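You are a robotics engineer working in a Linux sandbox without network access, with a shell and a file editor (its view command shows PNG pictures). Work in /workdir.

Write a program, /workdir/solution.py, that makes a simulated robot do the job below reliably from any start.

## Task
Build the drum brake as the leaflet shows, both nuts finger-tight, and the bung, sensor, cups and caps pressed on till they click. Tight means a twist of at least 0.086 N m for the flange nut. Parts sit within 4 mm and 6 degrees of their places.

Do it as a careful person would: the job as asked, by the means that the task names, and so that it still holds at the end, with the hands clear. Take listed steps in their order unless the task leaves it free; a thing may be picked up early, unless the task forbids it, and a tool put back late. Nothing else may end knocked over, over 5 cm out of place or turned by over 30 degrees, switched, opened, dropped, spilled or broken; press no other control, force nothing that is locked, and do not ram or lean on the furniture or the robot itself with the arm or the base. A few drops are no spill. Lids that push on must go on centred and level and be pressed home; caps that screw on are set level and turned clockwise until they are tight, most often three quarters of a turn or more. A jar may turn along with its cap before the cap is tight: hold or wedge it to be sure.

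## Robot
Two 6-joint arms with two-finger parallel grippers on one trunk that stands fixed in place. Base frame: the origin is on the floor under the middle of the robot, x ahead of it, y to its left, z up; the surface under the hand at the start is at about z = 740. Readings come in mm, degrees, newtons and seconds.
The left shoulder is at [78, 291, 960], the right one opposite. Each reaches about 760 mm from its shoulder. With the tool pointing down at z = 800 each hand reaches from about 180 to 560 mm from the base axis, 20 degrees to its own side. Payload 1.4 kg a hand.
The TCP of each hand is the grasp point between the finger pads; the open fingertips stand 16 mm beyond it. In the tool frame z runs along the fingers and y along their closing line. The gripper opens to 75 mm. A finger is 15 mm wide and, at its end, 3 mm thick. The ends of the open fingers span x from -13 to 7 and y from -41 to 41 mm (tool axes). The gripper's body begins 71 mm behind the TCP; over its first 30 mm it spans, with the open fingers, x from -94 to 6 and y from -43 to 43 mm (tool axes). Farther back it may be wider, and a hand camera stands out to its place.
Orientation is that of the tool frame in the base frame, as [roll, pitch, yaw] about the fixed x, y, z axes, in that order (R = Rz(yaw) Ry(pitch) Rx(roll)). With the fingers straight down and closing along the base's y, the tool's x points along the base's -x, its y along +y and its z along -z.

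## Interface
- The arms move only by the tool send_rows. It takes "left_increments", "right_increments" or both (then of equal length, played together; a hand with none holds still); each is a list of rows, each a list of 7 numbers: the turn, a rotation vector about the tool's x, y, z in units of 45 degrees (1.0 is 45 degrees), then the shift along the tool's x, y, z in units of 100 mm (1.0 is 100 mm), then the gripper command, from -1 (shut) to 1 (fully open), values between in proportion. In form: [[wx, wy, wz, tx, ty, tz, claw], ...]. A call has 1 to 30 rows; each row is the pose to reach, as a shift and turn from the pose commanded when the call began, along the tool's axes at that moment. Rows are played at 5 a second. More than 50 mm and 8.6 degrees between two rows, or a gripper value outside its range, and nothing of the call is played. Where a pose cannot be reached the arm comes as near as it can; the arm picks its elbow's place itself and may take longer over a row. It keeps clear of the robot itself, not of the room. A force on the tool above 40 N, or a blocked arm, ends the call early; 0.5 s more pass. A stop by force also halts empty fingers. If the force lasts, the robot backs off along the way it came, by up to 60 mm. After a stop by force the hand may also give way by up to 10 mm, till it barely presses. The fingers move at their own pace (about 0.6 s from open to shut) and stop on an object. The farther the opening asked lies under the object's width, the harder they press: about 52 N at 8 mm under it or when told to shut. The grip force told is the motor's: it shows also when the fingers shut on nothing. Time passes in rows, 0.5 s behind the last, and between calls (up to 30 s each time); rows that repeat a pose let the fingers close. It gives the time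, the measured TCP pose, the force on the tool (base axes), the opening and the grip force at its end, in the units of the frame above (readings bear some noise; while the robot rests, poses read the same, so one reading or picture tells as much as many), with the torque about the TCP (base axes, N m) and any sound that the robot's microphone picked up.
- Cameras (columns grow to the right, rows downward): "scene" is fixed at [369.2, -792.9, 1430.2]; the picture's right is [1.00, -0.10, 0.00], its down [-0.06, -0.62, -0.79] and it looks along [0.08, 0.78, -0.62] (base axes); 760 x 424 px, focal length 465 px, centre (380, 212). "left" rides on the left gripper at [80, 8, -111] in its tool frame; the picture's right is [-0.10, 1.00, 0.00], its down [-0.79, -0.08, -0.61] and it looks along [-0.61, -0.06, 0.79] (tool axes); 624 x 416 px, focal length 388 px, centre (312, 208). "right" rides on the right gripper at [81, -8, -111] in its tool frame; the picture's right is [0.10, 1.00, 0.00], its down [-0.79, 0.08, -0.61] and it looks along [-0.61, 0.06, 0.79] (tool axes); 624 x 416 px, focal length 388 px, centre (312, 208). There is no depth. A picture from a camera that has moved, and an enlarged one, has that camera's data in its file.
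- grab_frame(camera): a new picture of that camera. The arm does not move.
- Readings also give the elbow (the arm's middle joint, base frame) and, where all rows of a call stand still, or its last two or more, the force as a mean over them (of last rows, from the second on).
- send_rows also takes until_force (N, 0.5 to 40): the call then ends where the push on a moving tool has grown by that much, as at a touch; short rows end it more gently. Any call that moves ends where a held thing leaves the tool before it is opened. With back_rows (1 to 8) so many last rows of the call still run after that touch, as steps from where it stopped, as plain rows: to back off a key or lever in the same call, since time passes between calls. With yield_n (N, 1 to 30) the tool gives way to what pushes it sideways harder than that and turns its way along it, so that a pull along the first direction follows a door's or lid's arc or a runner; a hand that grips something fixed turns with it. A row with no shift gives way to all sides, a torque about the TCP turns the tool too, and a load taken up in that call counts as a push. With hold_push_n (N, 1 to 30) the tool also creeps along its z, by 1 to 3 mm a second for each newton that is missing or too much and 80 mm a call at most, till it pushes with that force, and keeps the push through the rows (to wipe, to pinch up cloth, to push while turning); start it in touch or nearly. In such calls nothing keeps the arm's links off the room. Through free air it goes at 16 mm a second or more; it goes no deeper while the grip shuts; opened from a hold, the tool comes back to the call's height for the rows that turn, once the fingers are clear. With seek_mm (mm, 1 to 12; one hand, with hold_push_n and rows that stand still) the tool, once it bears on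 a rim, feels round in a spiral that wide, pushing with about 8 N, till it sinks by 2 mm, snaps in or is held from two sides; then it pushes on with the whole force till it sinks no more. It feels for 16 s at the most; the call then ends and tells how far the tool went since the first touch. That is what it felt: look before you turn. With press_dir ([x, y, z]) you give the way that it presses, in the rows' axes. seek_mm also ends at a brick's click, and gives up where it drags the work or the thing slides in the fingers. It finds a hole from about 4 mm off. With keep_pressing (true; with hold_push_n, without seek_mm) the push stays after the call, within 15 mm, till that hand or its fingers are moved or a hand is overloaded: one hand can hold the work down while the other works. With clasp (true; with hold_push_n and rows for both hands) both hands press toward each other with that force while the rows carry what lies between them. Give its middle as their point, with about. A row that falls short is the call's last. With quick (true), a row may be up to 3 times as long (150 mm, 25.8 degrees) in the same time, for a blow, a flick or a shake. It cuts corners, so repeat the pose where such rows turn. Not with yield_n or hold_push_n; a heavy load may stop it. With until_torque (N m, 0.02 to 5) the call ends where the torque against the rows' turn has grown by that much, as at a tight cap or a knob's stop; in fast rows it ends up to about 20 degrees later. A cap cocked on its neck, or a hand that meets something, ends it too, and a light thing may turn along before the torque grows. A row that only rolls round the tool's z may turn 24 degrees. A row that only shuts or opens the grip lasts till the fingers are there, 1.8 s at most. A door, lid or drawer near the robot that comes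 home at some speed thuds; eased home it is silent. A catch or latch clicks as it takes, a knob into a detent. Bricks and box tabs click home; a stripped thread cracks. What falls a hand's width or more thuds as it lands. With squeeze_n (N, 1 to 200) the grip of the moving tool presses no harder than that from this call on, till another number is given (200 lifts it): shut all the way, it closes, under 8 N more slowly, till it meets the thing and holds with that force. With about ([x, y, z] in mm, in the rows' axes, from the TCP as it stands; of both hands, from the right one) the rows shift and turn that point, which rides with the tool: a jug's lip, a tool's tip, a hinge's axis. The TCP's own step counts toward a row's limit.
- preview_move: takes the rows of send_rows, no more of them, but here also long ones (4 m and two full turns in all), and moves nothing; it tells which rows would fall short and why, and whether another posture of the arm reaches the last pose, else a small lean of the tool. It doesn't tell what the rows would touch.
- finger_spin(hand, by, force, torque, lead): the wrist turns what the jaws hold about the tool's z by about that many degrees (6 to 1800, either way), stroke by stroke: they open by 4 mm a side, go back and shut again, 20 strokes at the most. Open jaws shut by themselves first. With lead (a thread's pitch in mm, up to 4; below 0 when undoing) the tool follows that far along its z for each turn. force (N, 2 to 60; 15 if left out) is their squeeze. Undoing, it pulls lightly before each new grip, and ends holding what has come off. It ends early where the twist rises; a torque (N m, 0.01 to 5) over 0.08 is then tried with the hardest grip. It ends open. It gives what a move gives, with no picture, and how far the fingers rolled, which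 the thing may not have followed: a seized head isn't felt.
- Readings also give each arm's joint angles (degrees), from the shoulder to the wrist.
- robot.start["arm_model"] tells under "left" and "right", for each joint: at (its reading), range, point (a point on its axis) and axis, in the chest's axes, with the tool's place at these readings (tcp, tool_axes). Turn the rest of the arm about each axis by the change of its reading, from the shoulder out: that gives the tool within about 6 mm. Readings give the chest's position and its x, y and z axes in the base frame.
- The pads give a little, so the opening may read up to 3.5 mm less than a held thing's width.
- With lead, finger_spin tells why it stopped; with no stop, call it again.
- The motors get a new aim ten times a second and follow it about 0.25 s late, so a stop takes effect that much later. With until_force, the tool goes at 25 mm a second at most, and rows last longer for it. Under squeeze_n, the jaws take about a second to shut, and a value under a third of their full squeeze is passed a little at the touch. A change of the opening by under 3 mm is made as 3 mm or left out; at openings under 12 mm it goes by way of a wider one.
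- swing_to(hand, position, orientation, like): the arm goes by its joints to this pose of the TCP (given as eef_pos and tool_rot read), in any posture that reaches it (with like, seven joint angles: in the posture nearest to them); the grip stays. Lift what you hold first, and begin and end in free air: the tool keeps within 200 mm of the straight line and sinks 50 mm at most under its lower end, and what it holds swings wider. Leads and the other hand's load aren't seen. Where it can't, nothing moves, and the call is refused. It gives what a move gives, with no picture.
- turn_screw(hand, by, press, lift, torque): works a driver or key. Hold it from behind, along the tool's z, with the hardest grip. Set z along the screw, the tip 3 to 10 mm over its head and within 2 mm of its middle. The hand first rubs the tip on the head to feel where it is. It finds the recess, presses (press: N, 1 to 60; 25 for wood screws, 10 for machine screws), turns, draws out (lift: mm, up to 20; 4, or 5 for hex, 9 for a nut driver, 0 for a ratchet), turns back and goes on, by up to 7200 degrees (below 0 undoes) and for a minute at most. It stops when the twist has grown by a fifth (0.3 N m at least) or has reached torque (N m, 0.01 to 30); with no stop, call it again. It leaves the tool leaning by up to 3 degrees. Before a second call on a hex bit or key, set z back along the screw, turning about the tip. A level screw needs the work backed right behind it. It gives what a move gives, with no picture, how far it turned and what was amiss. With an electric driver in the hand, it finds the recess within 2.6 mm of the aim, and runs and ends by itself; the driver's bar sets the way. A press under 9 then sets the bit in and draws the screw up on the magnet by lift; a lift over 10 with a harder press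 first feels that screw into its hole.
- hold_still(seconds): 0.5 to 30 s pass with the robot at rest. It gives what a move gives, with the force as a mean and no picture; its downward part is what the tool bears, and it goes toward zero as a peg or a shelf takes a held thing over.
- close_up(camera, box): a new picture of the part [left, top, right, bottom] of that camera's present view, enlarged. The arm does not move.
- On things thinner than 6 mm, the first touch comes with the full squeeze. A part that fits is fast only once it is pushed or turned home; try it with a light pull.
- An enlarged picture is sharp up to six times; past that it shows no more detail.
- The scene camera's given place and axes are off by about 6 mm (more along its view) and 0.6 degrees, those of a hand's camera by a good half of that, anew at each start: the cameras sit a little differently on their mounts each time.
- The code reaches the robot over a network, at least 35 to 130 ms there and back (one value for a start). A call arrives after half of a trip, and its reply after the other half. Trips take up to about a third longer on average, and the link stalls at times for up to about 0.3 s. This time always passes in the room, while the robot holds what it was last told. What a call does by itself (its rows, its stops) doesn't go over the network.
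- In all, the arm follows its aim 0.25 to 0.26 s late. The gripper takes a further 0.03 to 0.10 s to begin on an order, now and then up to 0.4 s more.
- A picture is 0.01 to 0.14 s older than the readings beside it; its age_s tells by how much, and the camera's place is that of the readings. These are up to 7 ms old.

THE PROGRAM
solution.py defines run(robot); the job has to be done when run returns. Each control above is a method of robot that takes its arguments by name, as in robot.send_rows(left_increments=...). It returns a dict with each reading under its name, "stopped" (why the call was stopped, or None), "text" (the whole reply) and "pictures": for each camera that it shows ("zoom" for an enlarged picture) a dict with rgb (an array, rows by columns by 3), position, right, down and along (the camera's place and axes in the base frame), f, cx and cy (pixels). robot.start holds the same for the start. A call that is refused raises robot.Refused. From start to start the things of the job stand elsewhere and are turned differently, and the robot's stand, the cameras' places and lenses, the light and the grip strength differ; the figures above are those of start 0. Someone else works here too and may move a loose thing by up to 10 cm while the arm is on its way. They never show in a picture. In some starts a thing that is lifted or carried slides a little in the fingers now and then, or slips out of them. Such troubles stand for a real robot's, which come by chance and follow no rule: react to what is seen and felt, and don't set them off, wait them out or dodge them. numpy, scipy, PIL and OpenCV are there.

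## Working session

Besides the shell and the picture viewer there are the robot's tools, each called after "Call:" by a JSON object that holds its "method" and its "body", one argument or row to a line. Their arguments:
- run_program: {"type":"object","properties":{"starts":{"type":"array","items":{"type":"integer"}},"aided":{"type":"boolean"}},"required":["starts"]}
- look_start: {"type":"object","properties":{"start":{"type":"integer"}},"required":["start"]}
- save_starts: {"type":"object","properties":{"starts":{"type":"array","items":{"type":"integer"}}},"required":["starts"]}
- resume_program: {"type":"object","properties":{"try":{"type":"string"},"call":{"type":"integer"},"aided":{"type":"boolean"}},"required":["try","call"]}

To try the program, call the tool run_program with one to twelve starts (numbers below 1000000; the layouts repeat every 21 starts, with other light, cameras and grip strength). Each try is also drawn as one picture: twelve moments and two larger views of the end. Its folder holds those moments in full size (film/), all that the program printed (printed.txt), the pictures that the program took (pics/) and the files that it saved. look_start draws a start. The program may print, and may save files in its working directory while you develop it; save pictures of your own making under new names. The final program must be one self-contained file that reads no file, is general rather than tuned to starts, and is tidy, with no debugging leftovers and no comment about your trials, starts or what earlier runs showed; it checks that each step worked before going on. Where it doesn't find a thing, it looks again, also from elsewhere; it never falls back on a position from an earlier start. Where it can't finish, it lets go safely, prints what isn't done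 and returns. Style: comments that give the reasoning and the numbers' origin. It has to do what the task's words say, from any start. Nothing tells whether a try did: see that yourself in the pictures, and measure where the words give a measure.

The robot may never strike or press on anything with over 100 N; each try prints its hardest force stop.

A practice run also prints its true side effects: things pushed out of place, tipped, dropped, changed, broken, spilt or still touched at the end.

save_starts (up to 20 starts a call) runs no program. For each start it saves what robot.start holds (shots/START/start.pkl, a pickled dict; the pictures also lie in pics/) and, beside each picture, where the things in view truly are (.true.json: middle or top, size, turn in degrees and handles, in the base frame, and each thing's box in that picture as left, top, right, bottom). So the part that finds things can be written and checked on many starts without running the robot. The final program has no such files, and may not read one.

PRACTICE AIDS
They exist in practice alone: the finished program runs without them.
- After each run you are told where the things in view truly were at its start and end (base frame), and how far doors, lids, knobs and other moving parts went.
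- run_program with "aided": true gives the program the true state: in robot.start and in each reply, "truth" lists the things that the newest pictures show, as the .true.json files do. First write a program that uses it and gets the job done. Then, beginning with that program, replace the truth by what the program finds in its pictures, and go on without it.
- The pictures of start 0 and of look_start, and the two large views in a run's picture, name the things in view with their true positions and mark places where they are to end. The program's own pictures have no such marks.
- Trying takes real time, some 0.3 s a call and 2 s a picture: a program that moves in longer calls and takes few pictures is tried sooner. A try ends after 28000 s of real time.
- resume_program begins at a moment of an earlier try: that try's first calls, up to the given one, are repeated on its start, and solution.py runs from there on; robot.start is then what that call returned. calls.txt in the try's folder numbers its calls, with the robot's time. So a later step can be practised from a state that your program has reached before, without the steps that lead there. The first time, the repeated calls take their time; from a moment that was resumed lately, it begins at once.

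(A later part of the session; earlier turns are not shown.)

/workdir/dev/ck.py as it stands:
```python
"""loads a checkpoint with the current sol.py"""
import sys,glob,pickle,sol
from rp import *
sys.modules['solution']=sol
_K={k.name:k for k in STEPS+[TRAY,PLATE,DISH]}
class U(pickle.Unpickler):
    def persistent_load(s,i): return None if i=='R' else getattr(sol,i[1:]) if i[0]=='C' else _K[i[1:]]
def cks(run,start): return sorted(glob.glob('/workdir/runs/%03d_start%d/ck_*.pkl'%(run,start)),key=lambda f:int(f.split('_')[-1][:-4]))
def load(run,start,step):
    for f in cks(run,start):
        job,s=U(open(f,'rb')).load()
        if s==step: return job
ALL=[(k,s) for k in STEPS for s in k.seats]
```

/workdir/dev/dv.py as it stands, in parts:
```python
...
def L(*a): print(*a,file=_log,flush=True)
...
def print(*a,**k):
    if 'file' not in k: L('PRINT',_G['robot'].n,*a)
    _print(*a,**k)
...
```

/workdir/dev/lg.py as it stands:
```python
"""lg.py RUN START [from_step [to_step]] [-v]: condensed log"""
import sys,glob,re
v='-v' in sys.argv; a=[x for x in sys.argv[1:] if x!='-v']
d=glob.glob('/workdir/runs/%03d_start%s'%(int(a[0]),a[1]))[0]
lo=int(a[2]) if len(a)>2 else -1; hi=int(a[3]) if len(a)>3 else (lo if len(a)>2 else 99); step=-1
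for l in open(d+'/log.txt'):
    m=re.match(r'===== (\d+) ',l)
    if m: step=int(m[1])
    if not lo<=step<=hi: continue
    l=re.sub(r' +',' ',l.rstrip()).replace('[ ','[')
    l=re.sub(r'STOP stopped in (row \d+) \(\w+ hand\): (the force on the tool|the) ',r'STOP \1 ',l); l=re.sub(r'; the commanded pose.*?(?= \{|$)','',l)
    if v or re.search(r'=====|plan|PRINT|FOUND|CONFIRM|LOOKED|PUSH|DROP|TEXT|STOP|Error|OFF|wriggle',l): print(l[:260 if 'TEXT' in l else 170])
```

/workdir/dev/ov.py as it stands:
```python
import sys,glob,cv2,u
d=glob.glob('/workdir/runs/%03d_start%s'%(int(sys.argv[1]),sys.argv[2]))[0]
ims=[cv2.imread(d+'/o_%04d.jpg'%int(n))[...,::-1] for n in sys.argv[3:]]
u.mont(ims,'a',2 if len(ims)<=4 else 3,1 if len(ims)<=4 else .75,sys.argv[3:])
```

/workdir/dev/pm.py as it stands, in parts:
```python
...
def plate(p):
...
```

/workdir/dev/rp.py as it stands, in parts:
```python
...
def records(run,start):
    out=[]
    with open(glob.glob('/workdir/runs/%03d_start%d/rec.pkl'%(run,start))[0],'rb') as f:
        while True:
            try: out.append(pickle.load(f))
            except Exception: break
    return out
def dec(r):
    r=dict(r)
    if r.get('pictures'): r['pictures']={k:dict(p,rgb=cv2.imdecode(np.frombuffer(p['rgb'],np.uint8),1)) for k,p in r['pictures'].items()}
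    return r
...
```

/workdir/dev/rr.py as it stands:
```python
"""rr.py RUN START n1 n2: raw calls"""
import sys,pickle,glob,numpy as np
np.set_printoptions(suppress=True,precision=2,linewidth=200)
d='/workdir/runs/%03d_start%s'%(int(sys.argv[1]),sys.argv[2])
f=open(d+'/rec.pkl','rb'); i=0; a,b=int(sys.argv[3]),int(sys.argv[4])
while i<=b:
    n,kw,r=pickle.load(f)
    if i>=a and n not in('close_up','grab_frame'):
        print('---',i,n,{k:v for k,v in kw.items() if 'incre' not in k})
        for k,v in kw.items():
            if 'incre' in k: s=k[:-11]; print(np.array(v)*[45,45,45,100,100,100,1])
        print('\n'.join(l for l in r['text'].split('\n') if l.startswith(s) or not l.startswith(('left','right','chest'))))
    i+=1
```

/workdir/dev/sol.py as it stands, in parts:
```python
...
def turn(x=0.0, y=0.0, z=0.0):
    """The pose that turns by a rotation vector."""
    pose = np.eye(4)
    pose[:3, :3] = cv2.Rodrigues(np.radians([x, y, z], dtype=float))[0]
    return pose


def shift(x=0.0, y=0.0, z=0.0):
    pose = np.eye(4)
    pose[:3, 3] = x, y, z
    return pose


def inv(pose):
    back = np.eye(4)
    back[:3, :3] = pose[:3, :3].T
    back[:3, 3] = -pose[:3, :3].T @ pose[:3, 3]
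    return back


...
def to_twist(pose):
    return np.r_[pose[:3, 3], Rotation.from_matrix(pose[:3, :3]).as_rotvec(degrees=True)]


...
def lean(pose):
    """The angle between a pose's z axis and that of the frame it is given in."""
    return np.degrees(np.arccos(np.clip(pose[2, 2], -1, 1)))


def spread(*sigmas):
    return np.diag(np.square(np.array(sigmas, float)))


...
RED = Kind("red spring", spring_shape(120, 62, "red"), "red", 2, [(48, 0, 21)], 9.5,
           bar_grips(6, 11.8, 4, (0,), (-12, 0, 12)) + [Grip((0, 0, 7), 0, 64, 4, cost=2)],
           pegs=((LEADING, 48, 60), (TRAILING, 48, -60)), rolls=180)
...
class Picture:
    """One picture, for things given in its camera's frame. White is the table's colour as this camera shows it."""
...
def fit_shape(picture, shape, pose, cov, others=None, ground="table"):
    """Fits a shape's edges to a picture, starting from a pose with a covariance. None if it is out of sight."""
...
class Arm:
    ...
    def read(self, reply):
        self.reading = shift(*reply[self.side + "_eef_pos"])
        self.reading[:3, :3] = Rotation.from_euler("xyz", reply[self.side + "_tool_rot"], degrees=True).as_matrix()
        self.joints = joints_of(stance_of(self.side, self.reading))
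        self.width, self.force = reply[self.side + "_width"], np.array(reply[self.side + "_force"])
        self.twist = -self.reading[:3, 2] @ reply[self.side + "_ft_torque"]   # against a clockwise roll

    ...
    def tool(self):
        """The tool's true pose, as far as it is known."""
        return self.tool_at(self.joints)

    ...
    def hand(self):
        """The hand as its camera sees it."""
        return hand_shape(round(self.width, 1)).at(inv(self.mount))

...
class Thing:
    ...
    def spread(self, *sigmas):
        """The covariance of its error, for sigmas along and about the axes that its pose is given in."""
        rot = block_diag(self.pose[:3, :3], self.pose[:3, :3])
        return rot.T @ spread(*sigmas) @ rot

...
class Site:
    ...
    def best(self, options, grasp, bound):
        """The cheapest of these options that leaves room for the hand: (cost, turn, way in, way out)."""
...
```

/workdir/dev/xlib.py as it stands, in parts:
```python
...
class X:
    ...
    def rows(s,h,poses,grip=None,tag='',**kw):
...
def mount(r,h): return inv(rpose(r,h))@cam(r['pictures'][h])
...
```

View /workdir/v/b.png

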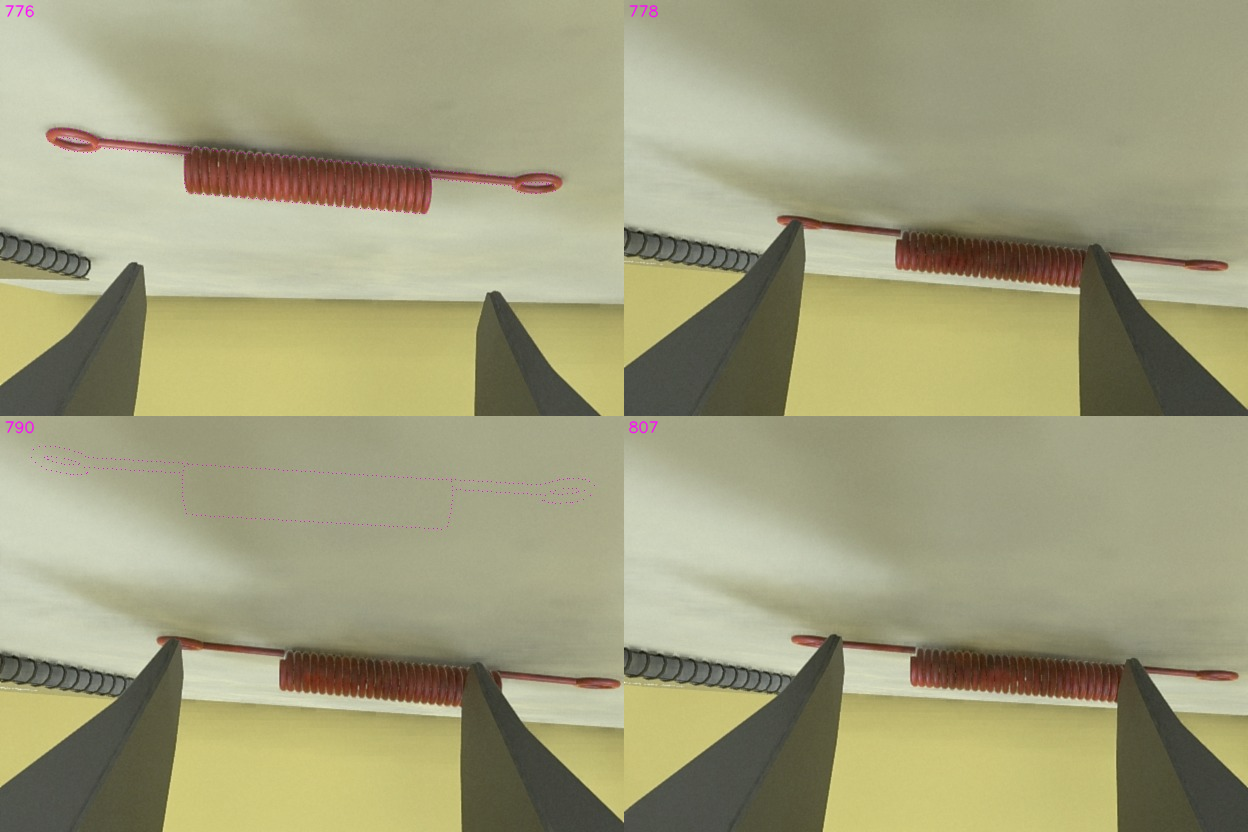

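View /workdir/v/a.png

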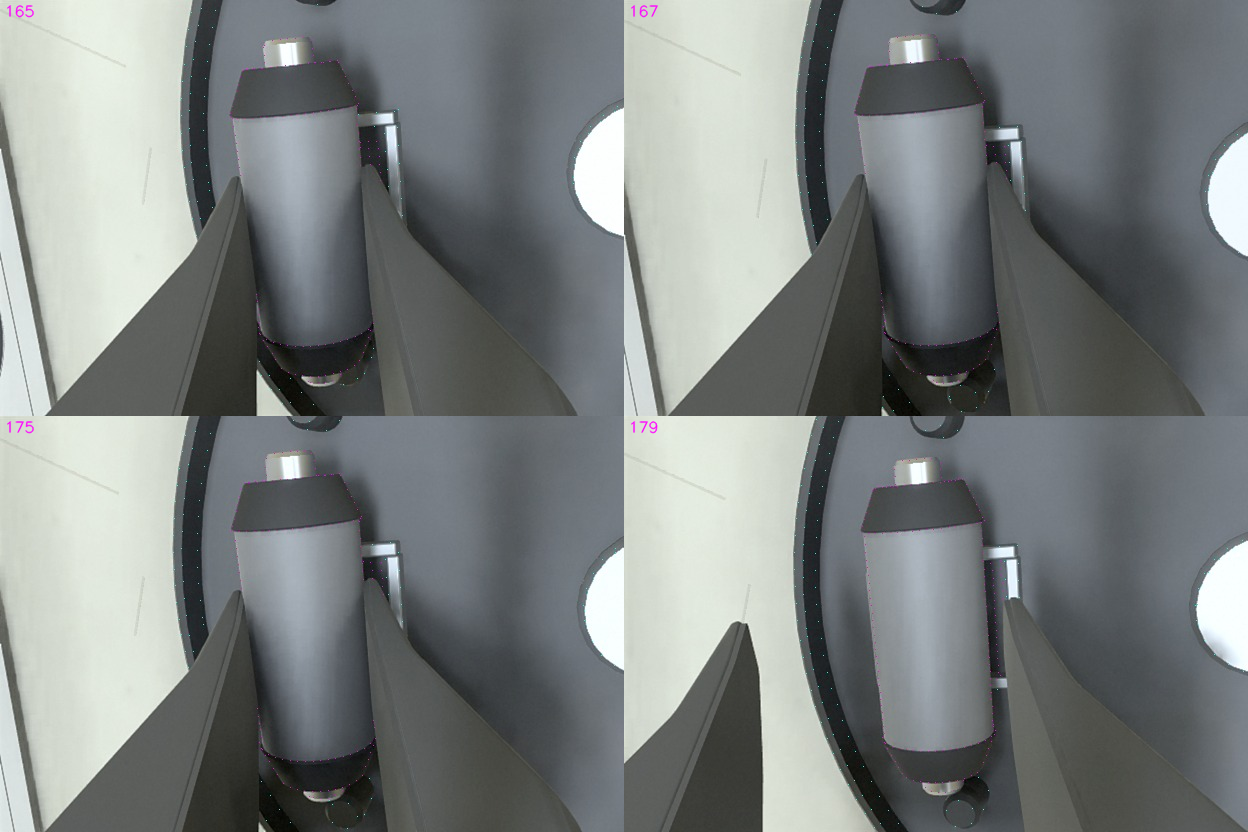

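View /workdir/runs/036_start37/film/11_1750s.png

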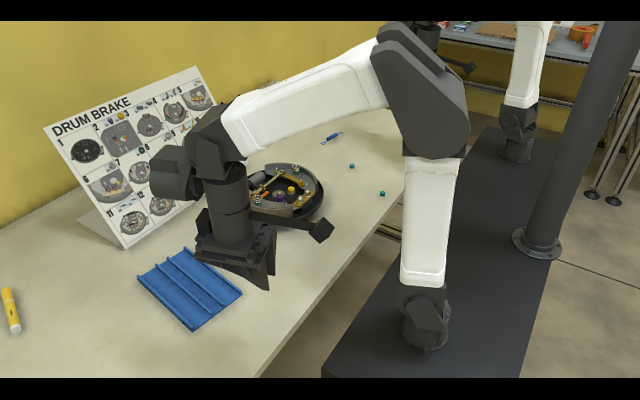

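```bash
cd /workdir/dev; cat > t3.py <<'E'
from ck import *
job=load(36,37,16); arm=job.scene.arms[1]; R=records(36,37)
red=shift(759,-254,740)@turn(z=-117+90)
print('offset',arm.offset,'bend',to_twist(arm.bend),'mount',arm.mount[:3,3])
for i in (776,778,790,807):
    r=dec(R[i][2]); pic=Picture(next(iter(r['pictures'].values())),arm.white); arm.read(dec(R[i-1][2]))
    cam=arm.camera; best=None
    rng=np.random.default_rng(0)
    for k in range(60):
        c=shift(*rng.normal(size=3)*(8,8,15))@cam@turn(*rng.normal(size=3)*(6,2,2))
        pose=inv(c)@shift(-17,-18)@red
        f=fit_shape(pic,RED.shape,pose,spread(10,10,10,8,8,8),arm.hand())
        if f and (not best or f.quality*f.length>best.quality*best.length): best=f
    c=red@inv(best.pose); t=c@inv(arm.mount)
    print(i,'q%.2f'%best.quality,'believed cam',cam[:3,3],'tool',arm.tool[:3,3],'%.1f'%(180-lean(arm.tool)),'| seen cam',c[:3,3],'tool',t[:3,3],'%.1f'%(180-lean(t)),'| read',arm.reading[:3,3],'%.1f'%(180-lean(arm.reading)),arm.force, arm.joints)
print(job.scene.plate.pose[:3,3])
E
python3 t3.py; python3 rr.py 36 37 775 775 | tail -14; python3 rr.py 36 37 789 789
```

```text
offset [-1.41  1.35 -1.11  5.51 -2.25 -0.44] bend [-0.44  0.16 -3.47 -0.11  0.28 -0.02] mount [  83.26   -4.45 -111.79]
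776 q0.80 believed cam [ 592.87 -194.59  801.56] tool [ 718.38 -255.28  798.24] 51.9 | seen cam [ 600.69 -175.18  797.45] tool [ 726.95 -234.05  791.04] 50.7 | read [ 736.4 -232.8  816.8] 56.2 [-3.8 -1.2  0.6] [ 10.38  72.74  27.93  27.47 -25.78 -24.53]
778 q0.79 believed cam [ 625.5  -209.76  796.4 ] tool [ 748.36 -274.97  806.46] 57.4 | seen cam [ 600.14 -185.68  754.16] tool [ 722.67 -252.21  756.64] 54.4 | read [ 766.6 -252.6  827.2] 61.8 [-28.9  -1.7  17.7] [  8.78  81.24  12.48  28.42 -27.41 -23.29]
790 q0.79 believed cam [ 620.63 -212.74  791.13] tool [ 744.2  -277.11  797.19] 55.8 | seen cam [ 602.13 -189.86  758.98] tool [ 725.06 -255.68  757.12] 52.6 | read [ 762.9 -254.8  817.5] 60.2 [-8.1 -1.2 10.4] [  8.42  81.38  13.2   29.11 -26.38 -23.32]
807 q0.80 believed cam [ 622.76 -205.71  789.49] tool [ 746.74 -269.18  796.44] 56.1 | seen cam [ 600.01 -183.85  751.9 ] tool [ 724.51 -246.6   755.34] 54.7 | read [ 765.2 -246.6  817. ] 60.6 [-7.9  0.5 13.3] [  8.99  82.74  10.89  29.56 -26.22 -23.77]
[528.09  25.29 768.02]
 [   2.84  -50.39    8.94 -358.    240.72  155.05    1.  ]
 [   2.84  -50.39    8.94 -358.    240.72  155.05    1.  ]
 [   2.84  -50.39    8.94 -358.    240.72  155.05    1.  ]]
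time_s: 1305.1
right_eef_pos: [736.4, -232.8, 816.8]
right_tool_rot: [171.6, 55.8, 148.7]
right_force: [-3.8, -1.2, 0.6]
right_mean force: [-4.96, -0.8, 0.56]
right_ft_torque: [0.04, -0.02, 0.04]
right_width: 74.9
right_grasp_force: 0.0
right_joint angles: [10.4, 72.7, 0.0, 41.8, 13.7, 115.8, 24.6]
right_elbow: [328.1, -250.9, 1038.9]
right joints allow a turn about the tool's z of: [90.0, -140.0]
--- 789 send_rows {}
[[-0.64  0.28 -0.07  3.84 -4.72 26.98  1.  ]
 [-0.64  0.28 -0.07  3.84 -4.72 26.98  1.  ]
 [-0.64  0.28 -0.07  3.84 -4.72 26.98  1.  ]
 [-0.64  0.28 -0.07  3.84 -4.72 26.98  1.  ]]
time_s: 1332.4
right_eef_pos: [762.9, -254.8, 817.5]
right_tool_rot: [168.3, 59.5, 144.1]
right_force: [-8.1, -1.2, 10.4]
right_mean force: [-4.41, -0.51, 2.77]
right_ft_torque: [0.27, -0.06, 0.23]
right_width: 74.6
right_grasp_force: 0.1
right_joint angles: [8.4, 81.3, 0.0, 27.2, 15.2, 116.3, 23.3]
right_elbow: [338.0, -259.0, 1000.0]
right joints allow a turn about the tool's z of: [90.0, -10.0]
stops so far: 1, the hardest at 40 N
```

```bash
cd /workdir/dev; cat > t4.py <<'E'
import pickle,glob,re,numpy as np
np.set_printoptions(suppress=True,precision=1,linewidth=200)
for d in sorted(glob.glob('/workdir/runs/03[0156]_start*')):
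    f=open(d+'/rec.pkl','rb'); i=0; L=open(d+'/log.txt').read().split('\n'); rows=[]
    while True:
        try: n,kw,r=pickle.load(f)
        except Exception: break
        if i==0 and d.endswith('36_start37'): print([(j['range']) for j in r['arm_model']['right']['joints']] if 'joints' in r['arm_model']['right'] else r['arm_model']['right'])
        if n=='send_rows':
            s=[k for k in kw if 'incre' in k][0][:-11]; j=r[s+'_joint angles']
            if j[3]<31.5:
                k=next((k for k,l in enumerate(L) if l.startswith('%d '%i)),None)
                if k and 'see' in L[k+1]: rows.append((j[3],i,s[0],j[1],re.sub(' +',' ',L[k])[:75],re.sub(' +',' ',L[k+1])[:60]))
        i+=1
    for x in sorted(rows)[:2]: print(d[-11:],*x)
E
python3 t4.py
```

```text
/030_start0 18.5 600 r 73.1 600 glide r by [ 0.0 0.0 45.0] miss [-3.9 -4.8 -4.5] 1.4 f[ 1.4 1.1 -1.1] w  see backing pl q0.19
/030_start0 20.0 158 l 76.5 158 glide l by [ 0.0 0.0 45.0] miss [-3.7 1.3 -4.1] 0.1 f[ 3.1 -0.4 -0.9] w  see backing pl q0.08
/030_start5 27.7 845 l 68.0 845 glide l by [ 0.0 0.0 45.0] miss [ 1.4 -0.6 -2.1] 0.4 f[ 1.9 -1.1 0.1] w  see backing pl q0.72 moved [ 1.2 0.1 0.9 -0.1 -0.2 0.1]
/030_start5 30.3 829 l 69.1 829 travel l by [221.2 176.6 37.5] miss [ 0.3 0.0 -3.3] 1.1 f[ 3.1 -1.4 0.1  see backing pl q0.70 moved [-2.3 -1.0 -0.7 -0.1 0.4 -0.4]
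/030_start9 22.0 836 l 71.6 836 glide l by [ 0.0 0.0 45.0] miss [-6.3 3.5 -4.0] 0.5 f[-1.5 0.9 0.5] w74  see backing pl q0.64 moved [-2.1 1.0 -1.3 0.2 0.4 -0.0]
/030_start9 23.8 881 l 70.8 881 glide l by [ 0.0 0.0 45.0] miss [-3.6 1.6 -6.4] 0.3 f[ 3.4 -2.4 -0.6] w  see backing pl q0.58 moved [ 1.7 0.3 2.5 -0.1 -0.3 0.1]
/031_start1 22.8 464 r 72.6 464 glide r by [ 7.8 1.0 -10.0] miss [-1.6 -0.2 1.0] 0.3 f[ 0.7 0.7 -0.4] w  see backing pl q0.76 moved [-0.3 2.5 2.2 0.5 -0.1 0.3]
/031_start1 24.2 466 r 73.4 466 wriggle r by [ 1.6 2.4 -8.6] miss [-0.3 -0.3 -4.3] 0.2 f[-1.3 -0.7 -1.6  see backing pl q0.77 moved [ 1.1 0.6 1.6 0.2 -0.2 0.0]
031_start10 30.1 461 r 66.6 461 travel r by [153.8 212.4 49.1] miss [ 4.2 -0.6 1.2] 0.5 f[4.1 2.5 0.4]   see backing pl q0.62 moved [ 0.1 -0.7 0.8 0.1 0.2 0.0]
031_start17 17.1 810 l 73.8 810 glide l by [ 0.0 0.0 45.0] miss [-0.3 0.9 1.7] 0.9 f[-1.2 0.4 1.2] w74.  see backing pl q0.58 moved [ 1.3 -0.5 1.5 -0.1 -0.3 0.1]
031_start17 25.3 616 r 68.2 616 glide r by [ 0.0 0.0 45.0] miss [-3.8 -1.8 -0.8] 0.6 f[-4.8 -1.7 0.1] w  see backing pl q0.17
/031_start3 25.5 156 l 70.2 156 glide l by [ 0.0 0.0 45.0] miss [-0.1 1.3 1.3] 1.3 f[-3.3 1.2 -0.6] w45  see backing pl q0.04
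/031_start3 30.8 152 l 72.6 152 wriggle l by [-0.3 1.4 -2.7] miss [ 0.5 -1.4 1.9] 0.3 f[ 3.6 -2.4 1.5]   see backing pl q0.67 moved [ 1.4 -0.9 0.6 -0.1 -0.2 -0.1]
/031_start4 14.5 611 r 77.6 611 send r [529.4 -43.6 833.6] r64 tw-0.01 f[-3.0 -4.8 1.8] w15.7 STOP out   see backing pl q0.30
/031_start4 17.0 665 r 74.2 665 glide r by [ 0.0 0.0 45.0] miss [0.9 1.5 1.2] 0.8 f[ 0.9 0.5 -0.3] w24.  see backing pl q0.63 moved [-7.8 -3.6 -7.8 -0.7 1.6 0.1]
/035_start1 25.3 485 r 69.5 485 glide r by [ 0.0 0.0 45.0] miss [-6.6 -3.3 -3.7] 0.4 f[-0.4 0.5 -0.2] w  see backing pl q0.71
/035_start1 25.5 689 r 82.3 689 glide r by [ 0.0 0.0 40.0] miss [-1.3 0.1 -3.1] 0.3 f[ 0.7 -0.1 -0.9] w  see red spring q0.77
035_start14 29.3 350 l 68.7 350 travel l by [ -0.5 0.5 -22.2] miss [-2.8 1.5 2.2] 0.3 f[ 1.2 -1.0 1.1]   see backing pl q0.59 moved [ 0.6 0.9 0.9 0.1 -0.1 -0.1]
035_start14 31.4 152 l 71.6 152 glide l by [ 0.0 0.0 45.0] miss [ 3.5 -2.8 2.3] 1.4 f[ 0.1 -0.4 -0.7] w  see backing pl q0.61
035_start16 29.7 564 r 68.7 564 wriggle r by [-2.4 4.8 -1.7] miss [20.9 8.1 20.1] 7.1 f[-4.8 -3.1 -1.5]  see backing pl q0.10
035_start16 30.5 572 r 68.6 572 glide r by [ 0.0 0.0 45.0] miss [-22.4 -10.9 -27.3] 5.8 f[-5.3 -2.8 -2.  see backing pl q0.48 moved [ 9.3 3.0 -0.8 0.5 -1.8 0.2]
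035_start18 23.6 689 r 69.4 689 glide r by [ 0.0 0.0 45.0] miss [2.1 0.3 1.8] 0.7 f[-3.2 -2.2 -0.4] w25  see backing pl q0.74 moved [ 2.1 1.0 0.3 0.2 -0.3 -0.1]
035_start19 25.8 766 l 69.1 766 glide l by [ 0.0 0.0 45.0] miss [-1.5 -0.1 -0.6] 0.4 f[-3.1 1.8 -0.2] w  see backing pl q0.77 moved [-1.0 -0.4 -0.4 -0.0 0.2 -0.1]
/035_start3 26.5 653 l 68.4 653 glide l by [ 0.0 0.0 45.0] miss [-0.3 0.1 2.9] 1.2 f[-2.7 2.6 -0.5] w26  see backing pl q0.42 moved [-3.5 0.4 -1.2 0.2 0.6 -0.1]
036_start28 24.3 792 l 70.2 792 glide l by [ 0.0 0.0 45.0] miss [-0.8 0.7 -2.4] 0.2 f[-3.6 1.0 -0.2] w7  see backing pl q0.71
036_start29 28.5 874 l 68.0 874 glide l by [ 0.0 0.0 45.0] miss [ 0.8 -1.8 -1.1] 0.5 f[-2.9 2.2 -1.1] w  see backing pl q0.75
036_start29 29.4 863 l 69.2 863 travel l by [216.4 35.0 37.5] miss [ 2.8 -2.9 2.6] 0.5 f[-5.0 2.6 0.1]   see backing pl q0.73 moved [-1.5 -0.9 -0.5 -0.1 0.3 -0.1]
036_start32 26.9 777 l 69.1 777 glide l by [ 0.0 0.0 45.0] miss [ 0.7 -0.4 -0.3] 0.2 f[-3.1 1.8 0.3] w7  see backing pl q0.77
036_start36 28.5 735 l 67.2 735 glide l by [ 0.0 0.0 45.0] miss [0.7 0.3 1.2] 0.2 f[-4.6 1.9 -0.8] w21.  see backing pl q0.55 moved [ 8.9 0.2 -2.1 0.2 -1.5 0.2]
036_start36 29.7 748 l 69.1 748 travel l by [222.5 177.7 36.9] miss [11.8 -1.3 13.0] 3.0 f[-4.4 3.9 12.  see backing pl q0.00
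{'at': [28.0, 10.35, 0.0, 92.15, 77.04, 89.64, 27.79], 'range': [[-148.0, 173.0], [-88.0, 118.0], [0.0, 0.0], [2.0, 175.0], [-88.0, 88.0], [2.0, 178.0], [-118.0, 118.0]], 'point': [[60.0, -300.0, -40.9], [77.6, -290.6, 0.0], [77.6, -290.6, 0.0], [119.5, -268.3, 259.7], [342.2, -149.9, 265.2], [377.6, -131.1, 191.6], [342.9, -149.3, 155.9]], 'axis': [[0.0, 0.0, 1.0], [-0.4695, 0.8829, 0.0], [0.0, 0.0, 0.0], [-0.4695, 0.8829, 0.0], [-0.4695, 0.8829, 0.0], [-0.8829, -0.4695, -0.0079], [0.0041, 0.0092, -1.0]], 'slides': [False, False, False, False, False, False, False], 'tcp': [299.4, -148.3, 24.8], 'tool_axes': [[-1.0, -0.0038, -0.0041], [-0.0038, 1.0, 0.0092], [0.0041, 0.0092, -1.0]]}
036_start37 24.4 806 r 82.9 806 glide r by [ 18.4 -7.0 -27.2] miss [15.1 3.9 26.1] 5.1 f[-7.9 0.5 13.3]  see red spring q0.00
036_start37 26.0 823 r 82.0 823 glide r by [ 23.4 -8.8 -18.4] miss [ 5.2 1.2 17.7] 3.3 f[-7.6 -0.4 6.4]  see red spring q0.02
```

```bash
cd /workdir/dev; python3 lg.py 36 36 19 19 -v | cut -c1-150 | sed -n '9,45p'; python3 rr.py 36 36 748 748 | tail -19
```

```text
744 glide l by [0.8 -0.7 -1.2] miss [-0.3 -0.2 0.0] 0.1 f[-1.8 2.7 1.1] w33.6
745 send l [346.9 -190.1 761.6] r1 tw0.05 f[-0.8 0.5 1.0] w12.8
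746 glide l by [0.0 0.0 40.0] miss [0.3 -1.2 -3.7] 0.3 f[0.6 -0.3 -1.5] w12.8 {'until_force': 20.0}
 see pivot cap q0.79 moved [-0.1 0.1 0.8 -0.1 0.4 0.0]
748 travel l by [222.5 177.7 36.9] miss [11.8 -1.3 13.0] 3.0 f[-4.4 3.9 12.0] w12.8
 see backing pl q0.00
 see trailing s q0.38
 see pivot cap q0.60
 OFF [12.8 -1.9 36.6 -1.2 -2.4 0.2]
750 glide l by [-14.2 -0.9 -25.0] miss [-3.9 0.2 -8.8] 1.9 f[2.1 -1.0 8.9] w12.8
 see backing pl q0.00
 see trailing s q0.74 moved [-1.3 2.1 -4.8 0.4 0.5 0.5]
 see pivot cap q0.70
 OFF [-3.7 -2.1 7.6 -1.0 1.3 0.5]
752 wriggle l by [3.7 2.2 -5.3] miss [-0.7 -0.1 -1.6] 0.3 f[0.3 1.0 5.2] w12.8
 see backing pl q0.00
 see trailing s q0.78 moved [-1.1 0.5 -1.0 0.0 0.3 0.0]
 see pivot cap q0.57
 OFF [0.1 -0.5 2.0 -1.0 1.1 -0.3]
754 send l [568.0 -15.6 810.0] r4 tw-0.03 f[-0.9 2.0 10.3] w12.8 TEXT heard: snap
755 send l [567.3 -15.0 811.4] r4 tw0.01 f[-5.4 3.0 2.4] w12.8
 see backing pl q0.00
 see trailing s q0.78 moved [-1.4 1.1 -0.7 0.1 0.3 0.1]
 see pivot cap q0.55
 OFF [0.3 -0.5 1.0 -0.9 1.1 -0.2]
757 send l [565.8 -13.9 809.1] r4 tw-0.04 f[-3.3 2.1 0.9] w21.6
758 glide l by [0.0 0.0 45.0] miss [-2.7 1.7 -2.9] 0.9 f[-3.1 0.4 -0.3] w21.6
 see backing pl q0.66
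 see trailing s q0.81
 see pivot cap q0.70 moved [0.2 -0.1 0.2 -0.2 -1.2 0.1]
 OFF [0.6 -0.6 0.0 -1.1 0.1 0.3]
===== True [array([0.8, -0.7, 0.0, -1.1, 0.1, 0.3])]
760 travel l by [-273.0 386.9 79.1] miss [0.9 -0.7 1.0] 0.8 f[0.9 0.9 0.9] w21.6
PRINT 760 The brake is built.
#### end call 760 t 1358.4 cpu 175 rss 284
 [ -1.87   1.78   0.87  40.67 216.38 -71.33  -1.  ]
 [ -2.04   1.7    0.9   47.74 238.98 -77.84  -1.  ]
 [ -2.23   1.57   0.93  55.52 261.14 -84.96  -1.  ]
 [ -2.23   1.57   0.93  55.52 261.14 -84.96  -1.  ]
 [ -2.23   1.57   0.93  33.02 277.55 -68.03  -1.  ]
 [ -2.23   1.57   0.93  10.52 293.96 -51.1   -1.  ]
 [ -2.23   1.57   0.93  10.52 293.96 -51.1   -1.  ]
 [ -2.23   1.57   0.93  10.52 293.96 -51.1   -1.  ]]
time_s: 1339.5
left_eef_pos: [592.3, -28.3, 858.4]
left_tool_rot: [176.4, 38.3, 119.3]
left_force: [-4.4, 3.9, 12.0]
left_mean force: [-1.53, 1.22, 4.03]
left_ft_torque: [0.02, 0.12, 0.0]
left_width: 12.8
left_grasp_force: 56.3
left_joint angles: [29.2, 69.1, 0.0, 29.7, 45.6, 74.4, -25.1]
left_elbow: [293.0, 170.1, 1053.9]
left joints allow a turn about the tool's z of: [90.0, -10.0]
```

```bash
cd /workdir/dev; python3 ov.py 36 36 749 751 736 733
```

```text
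(no output)
```

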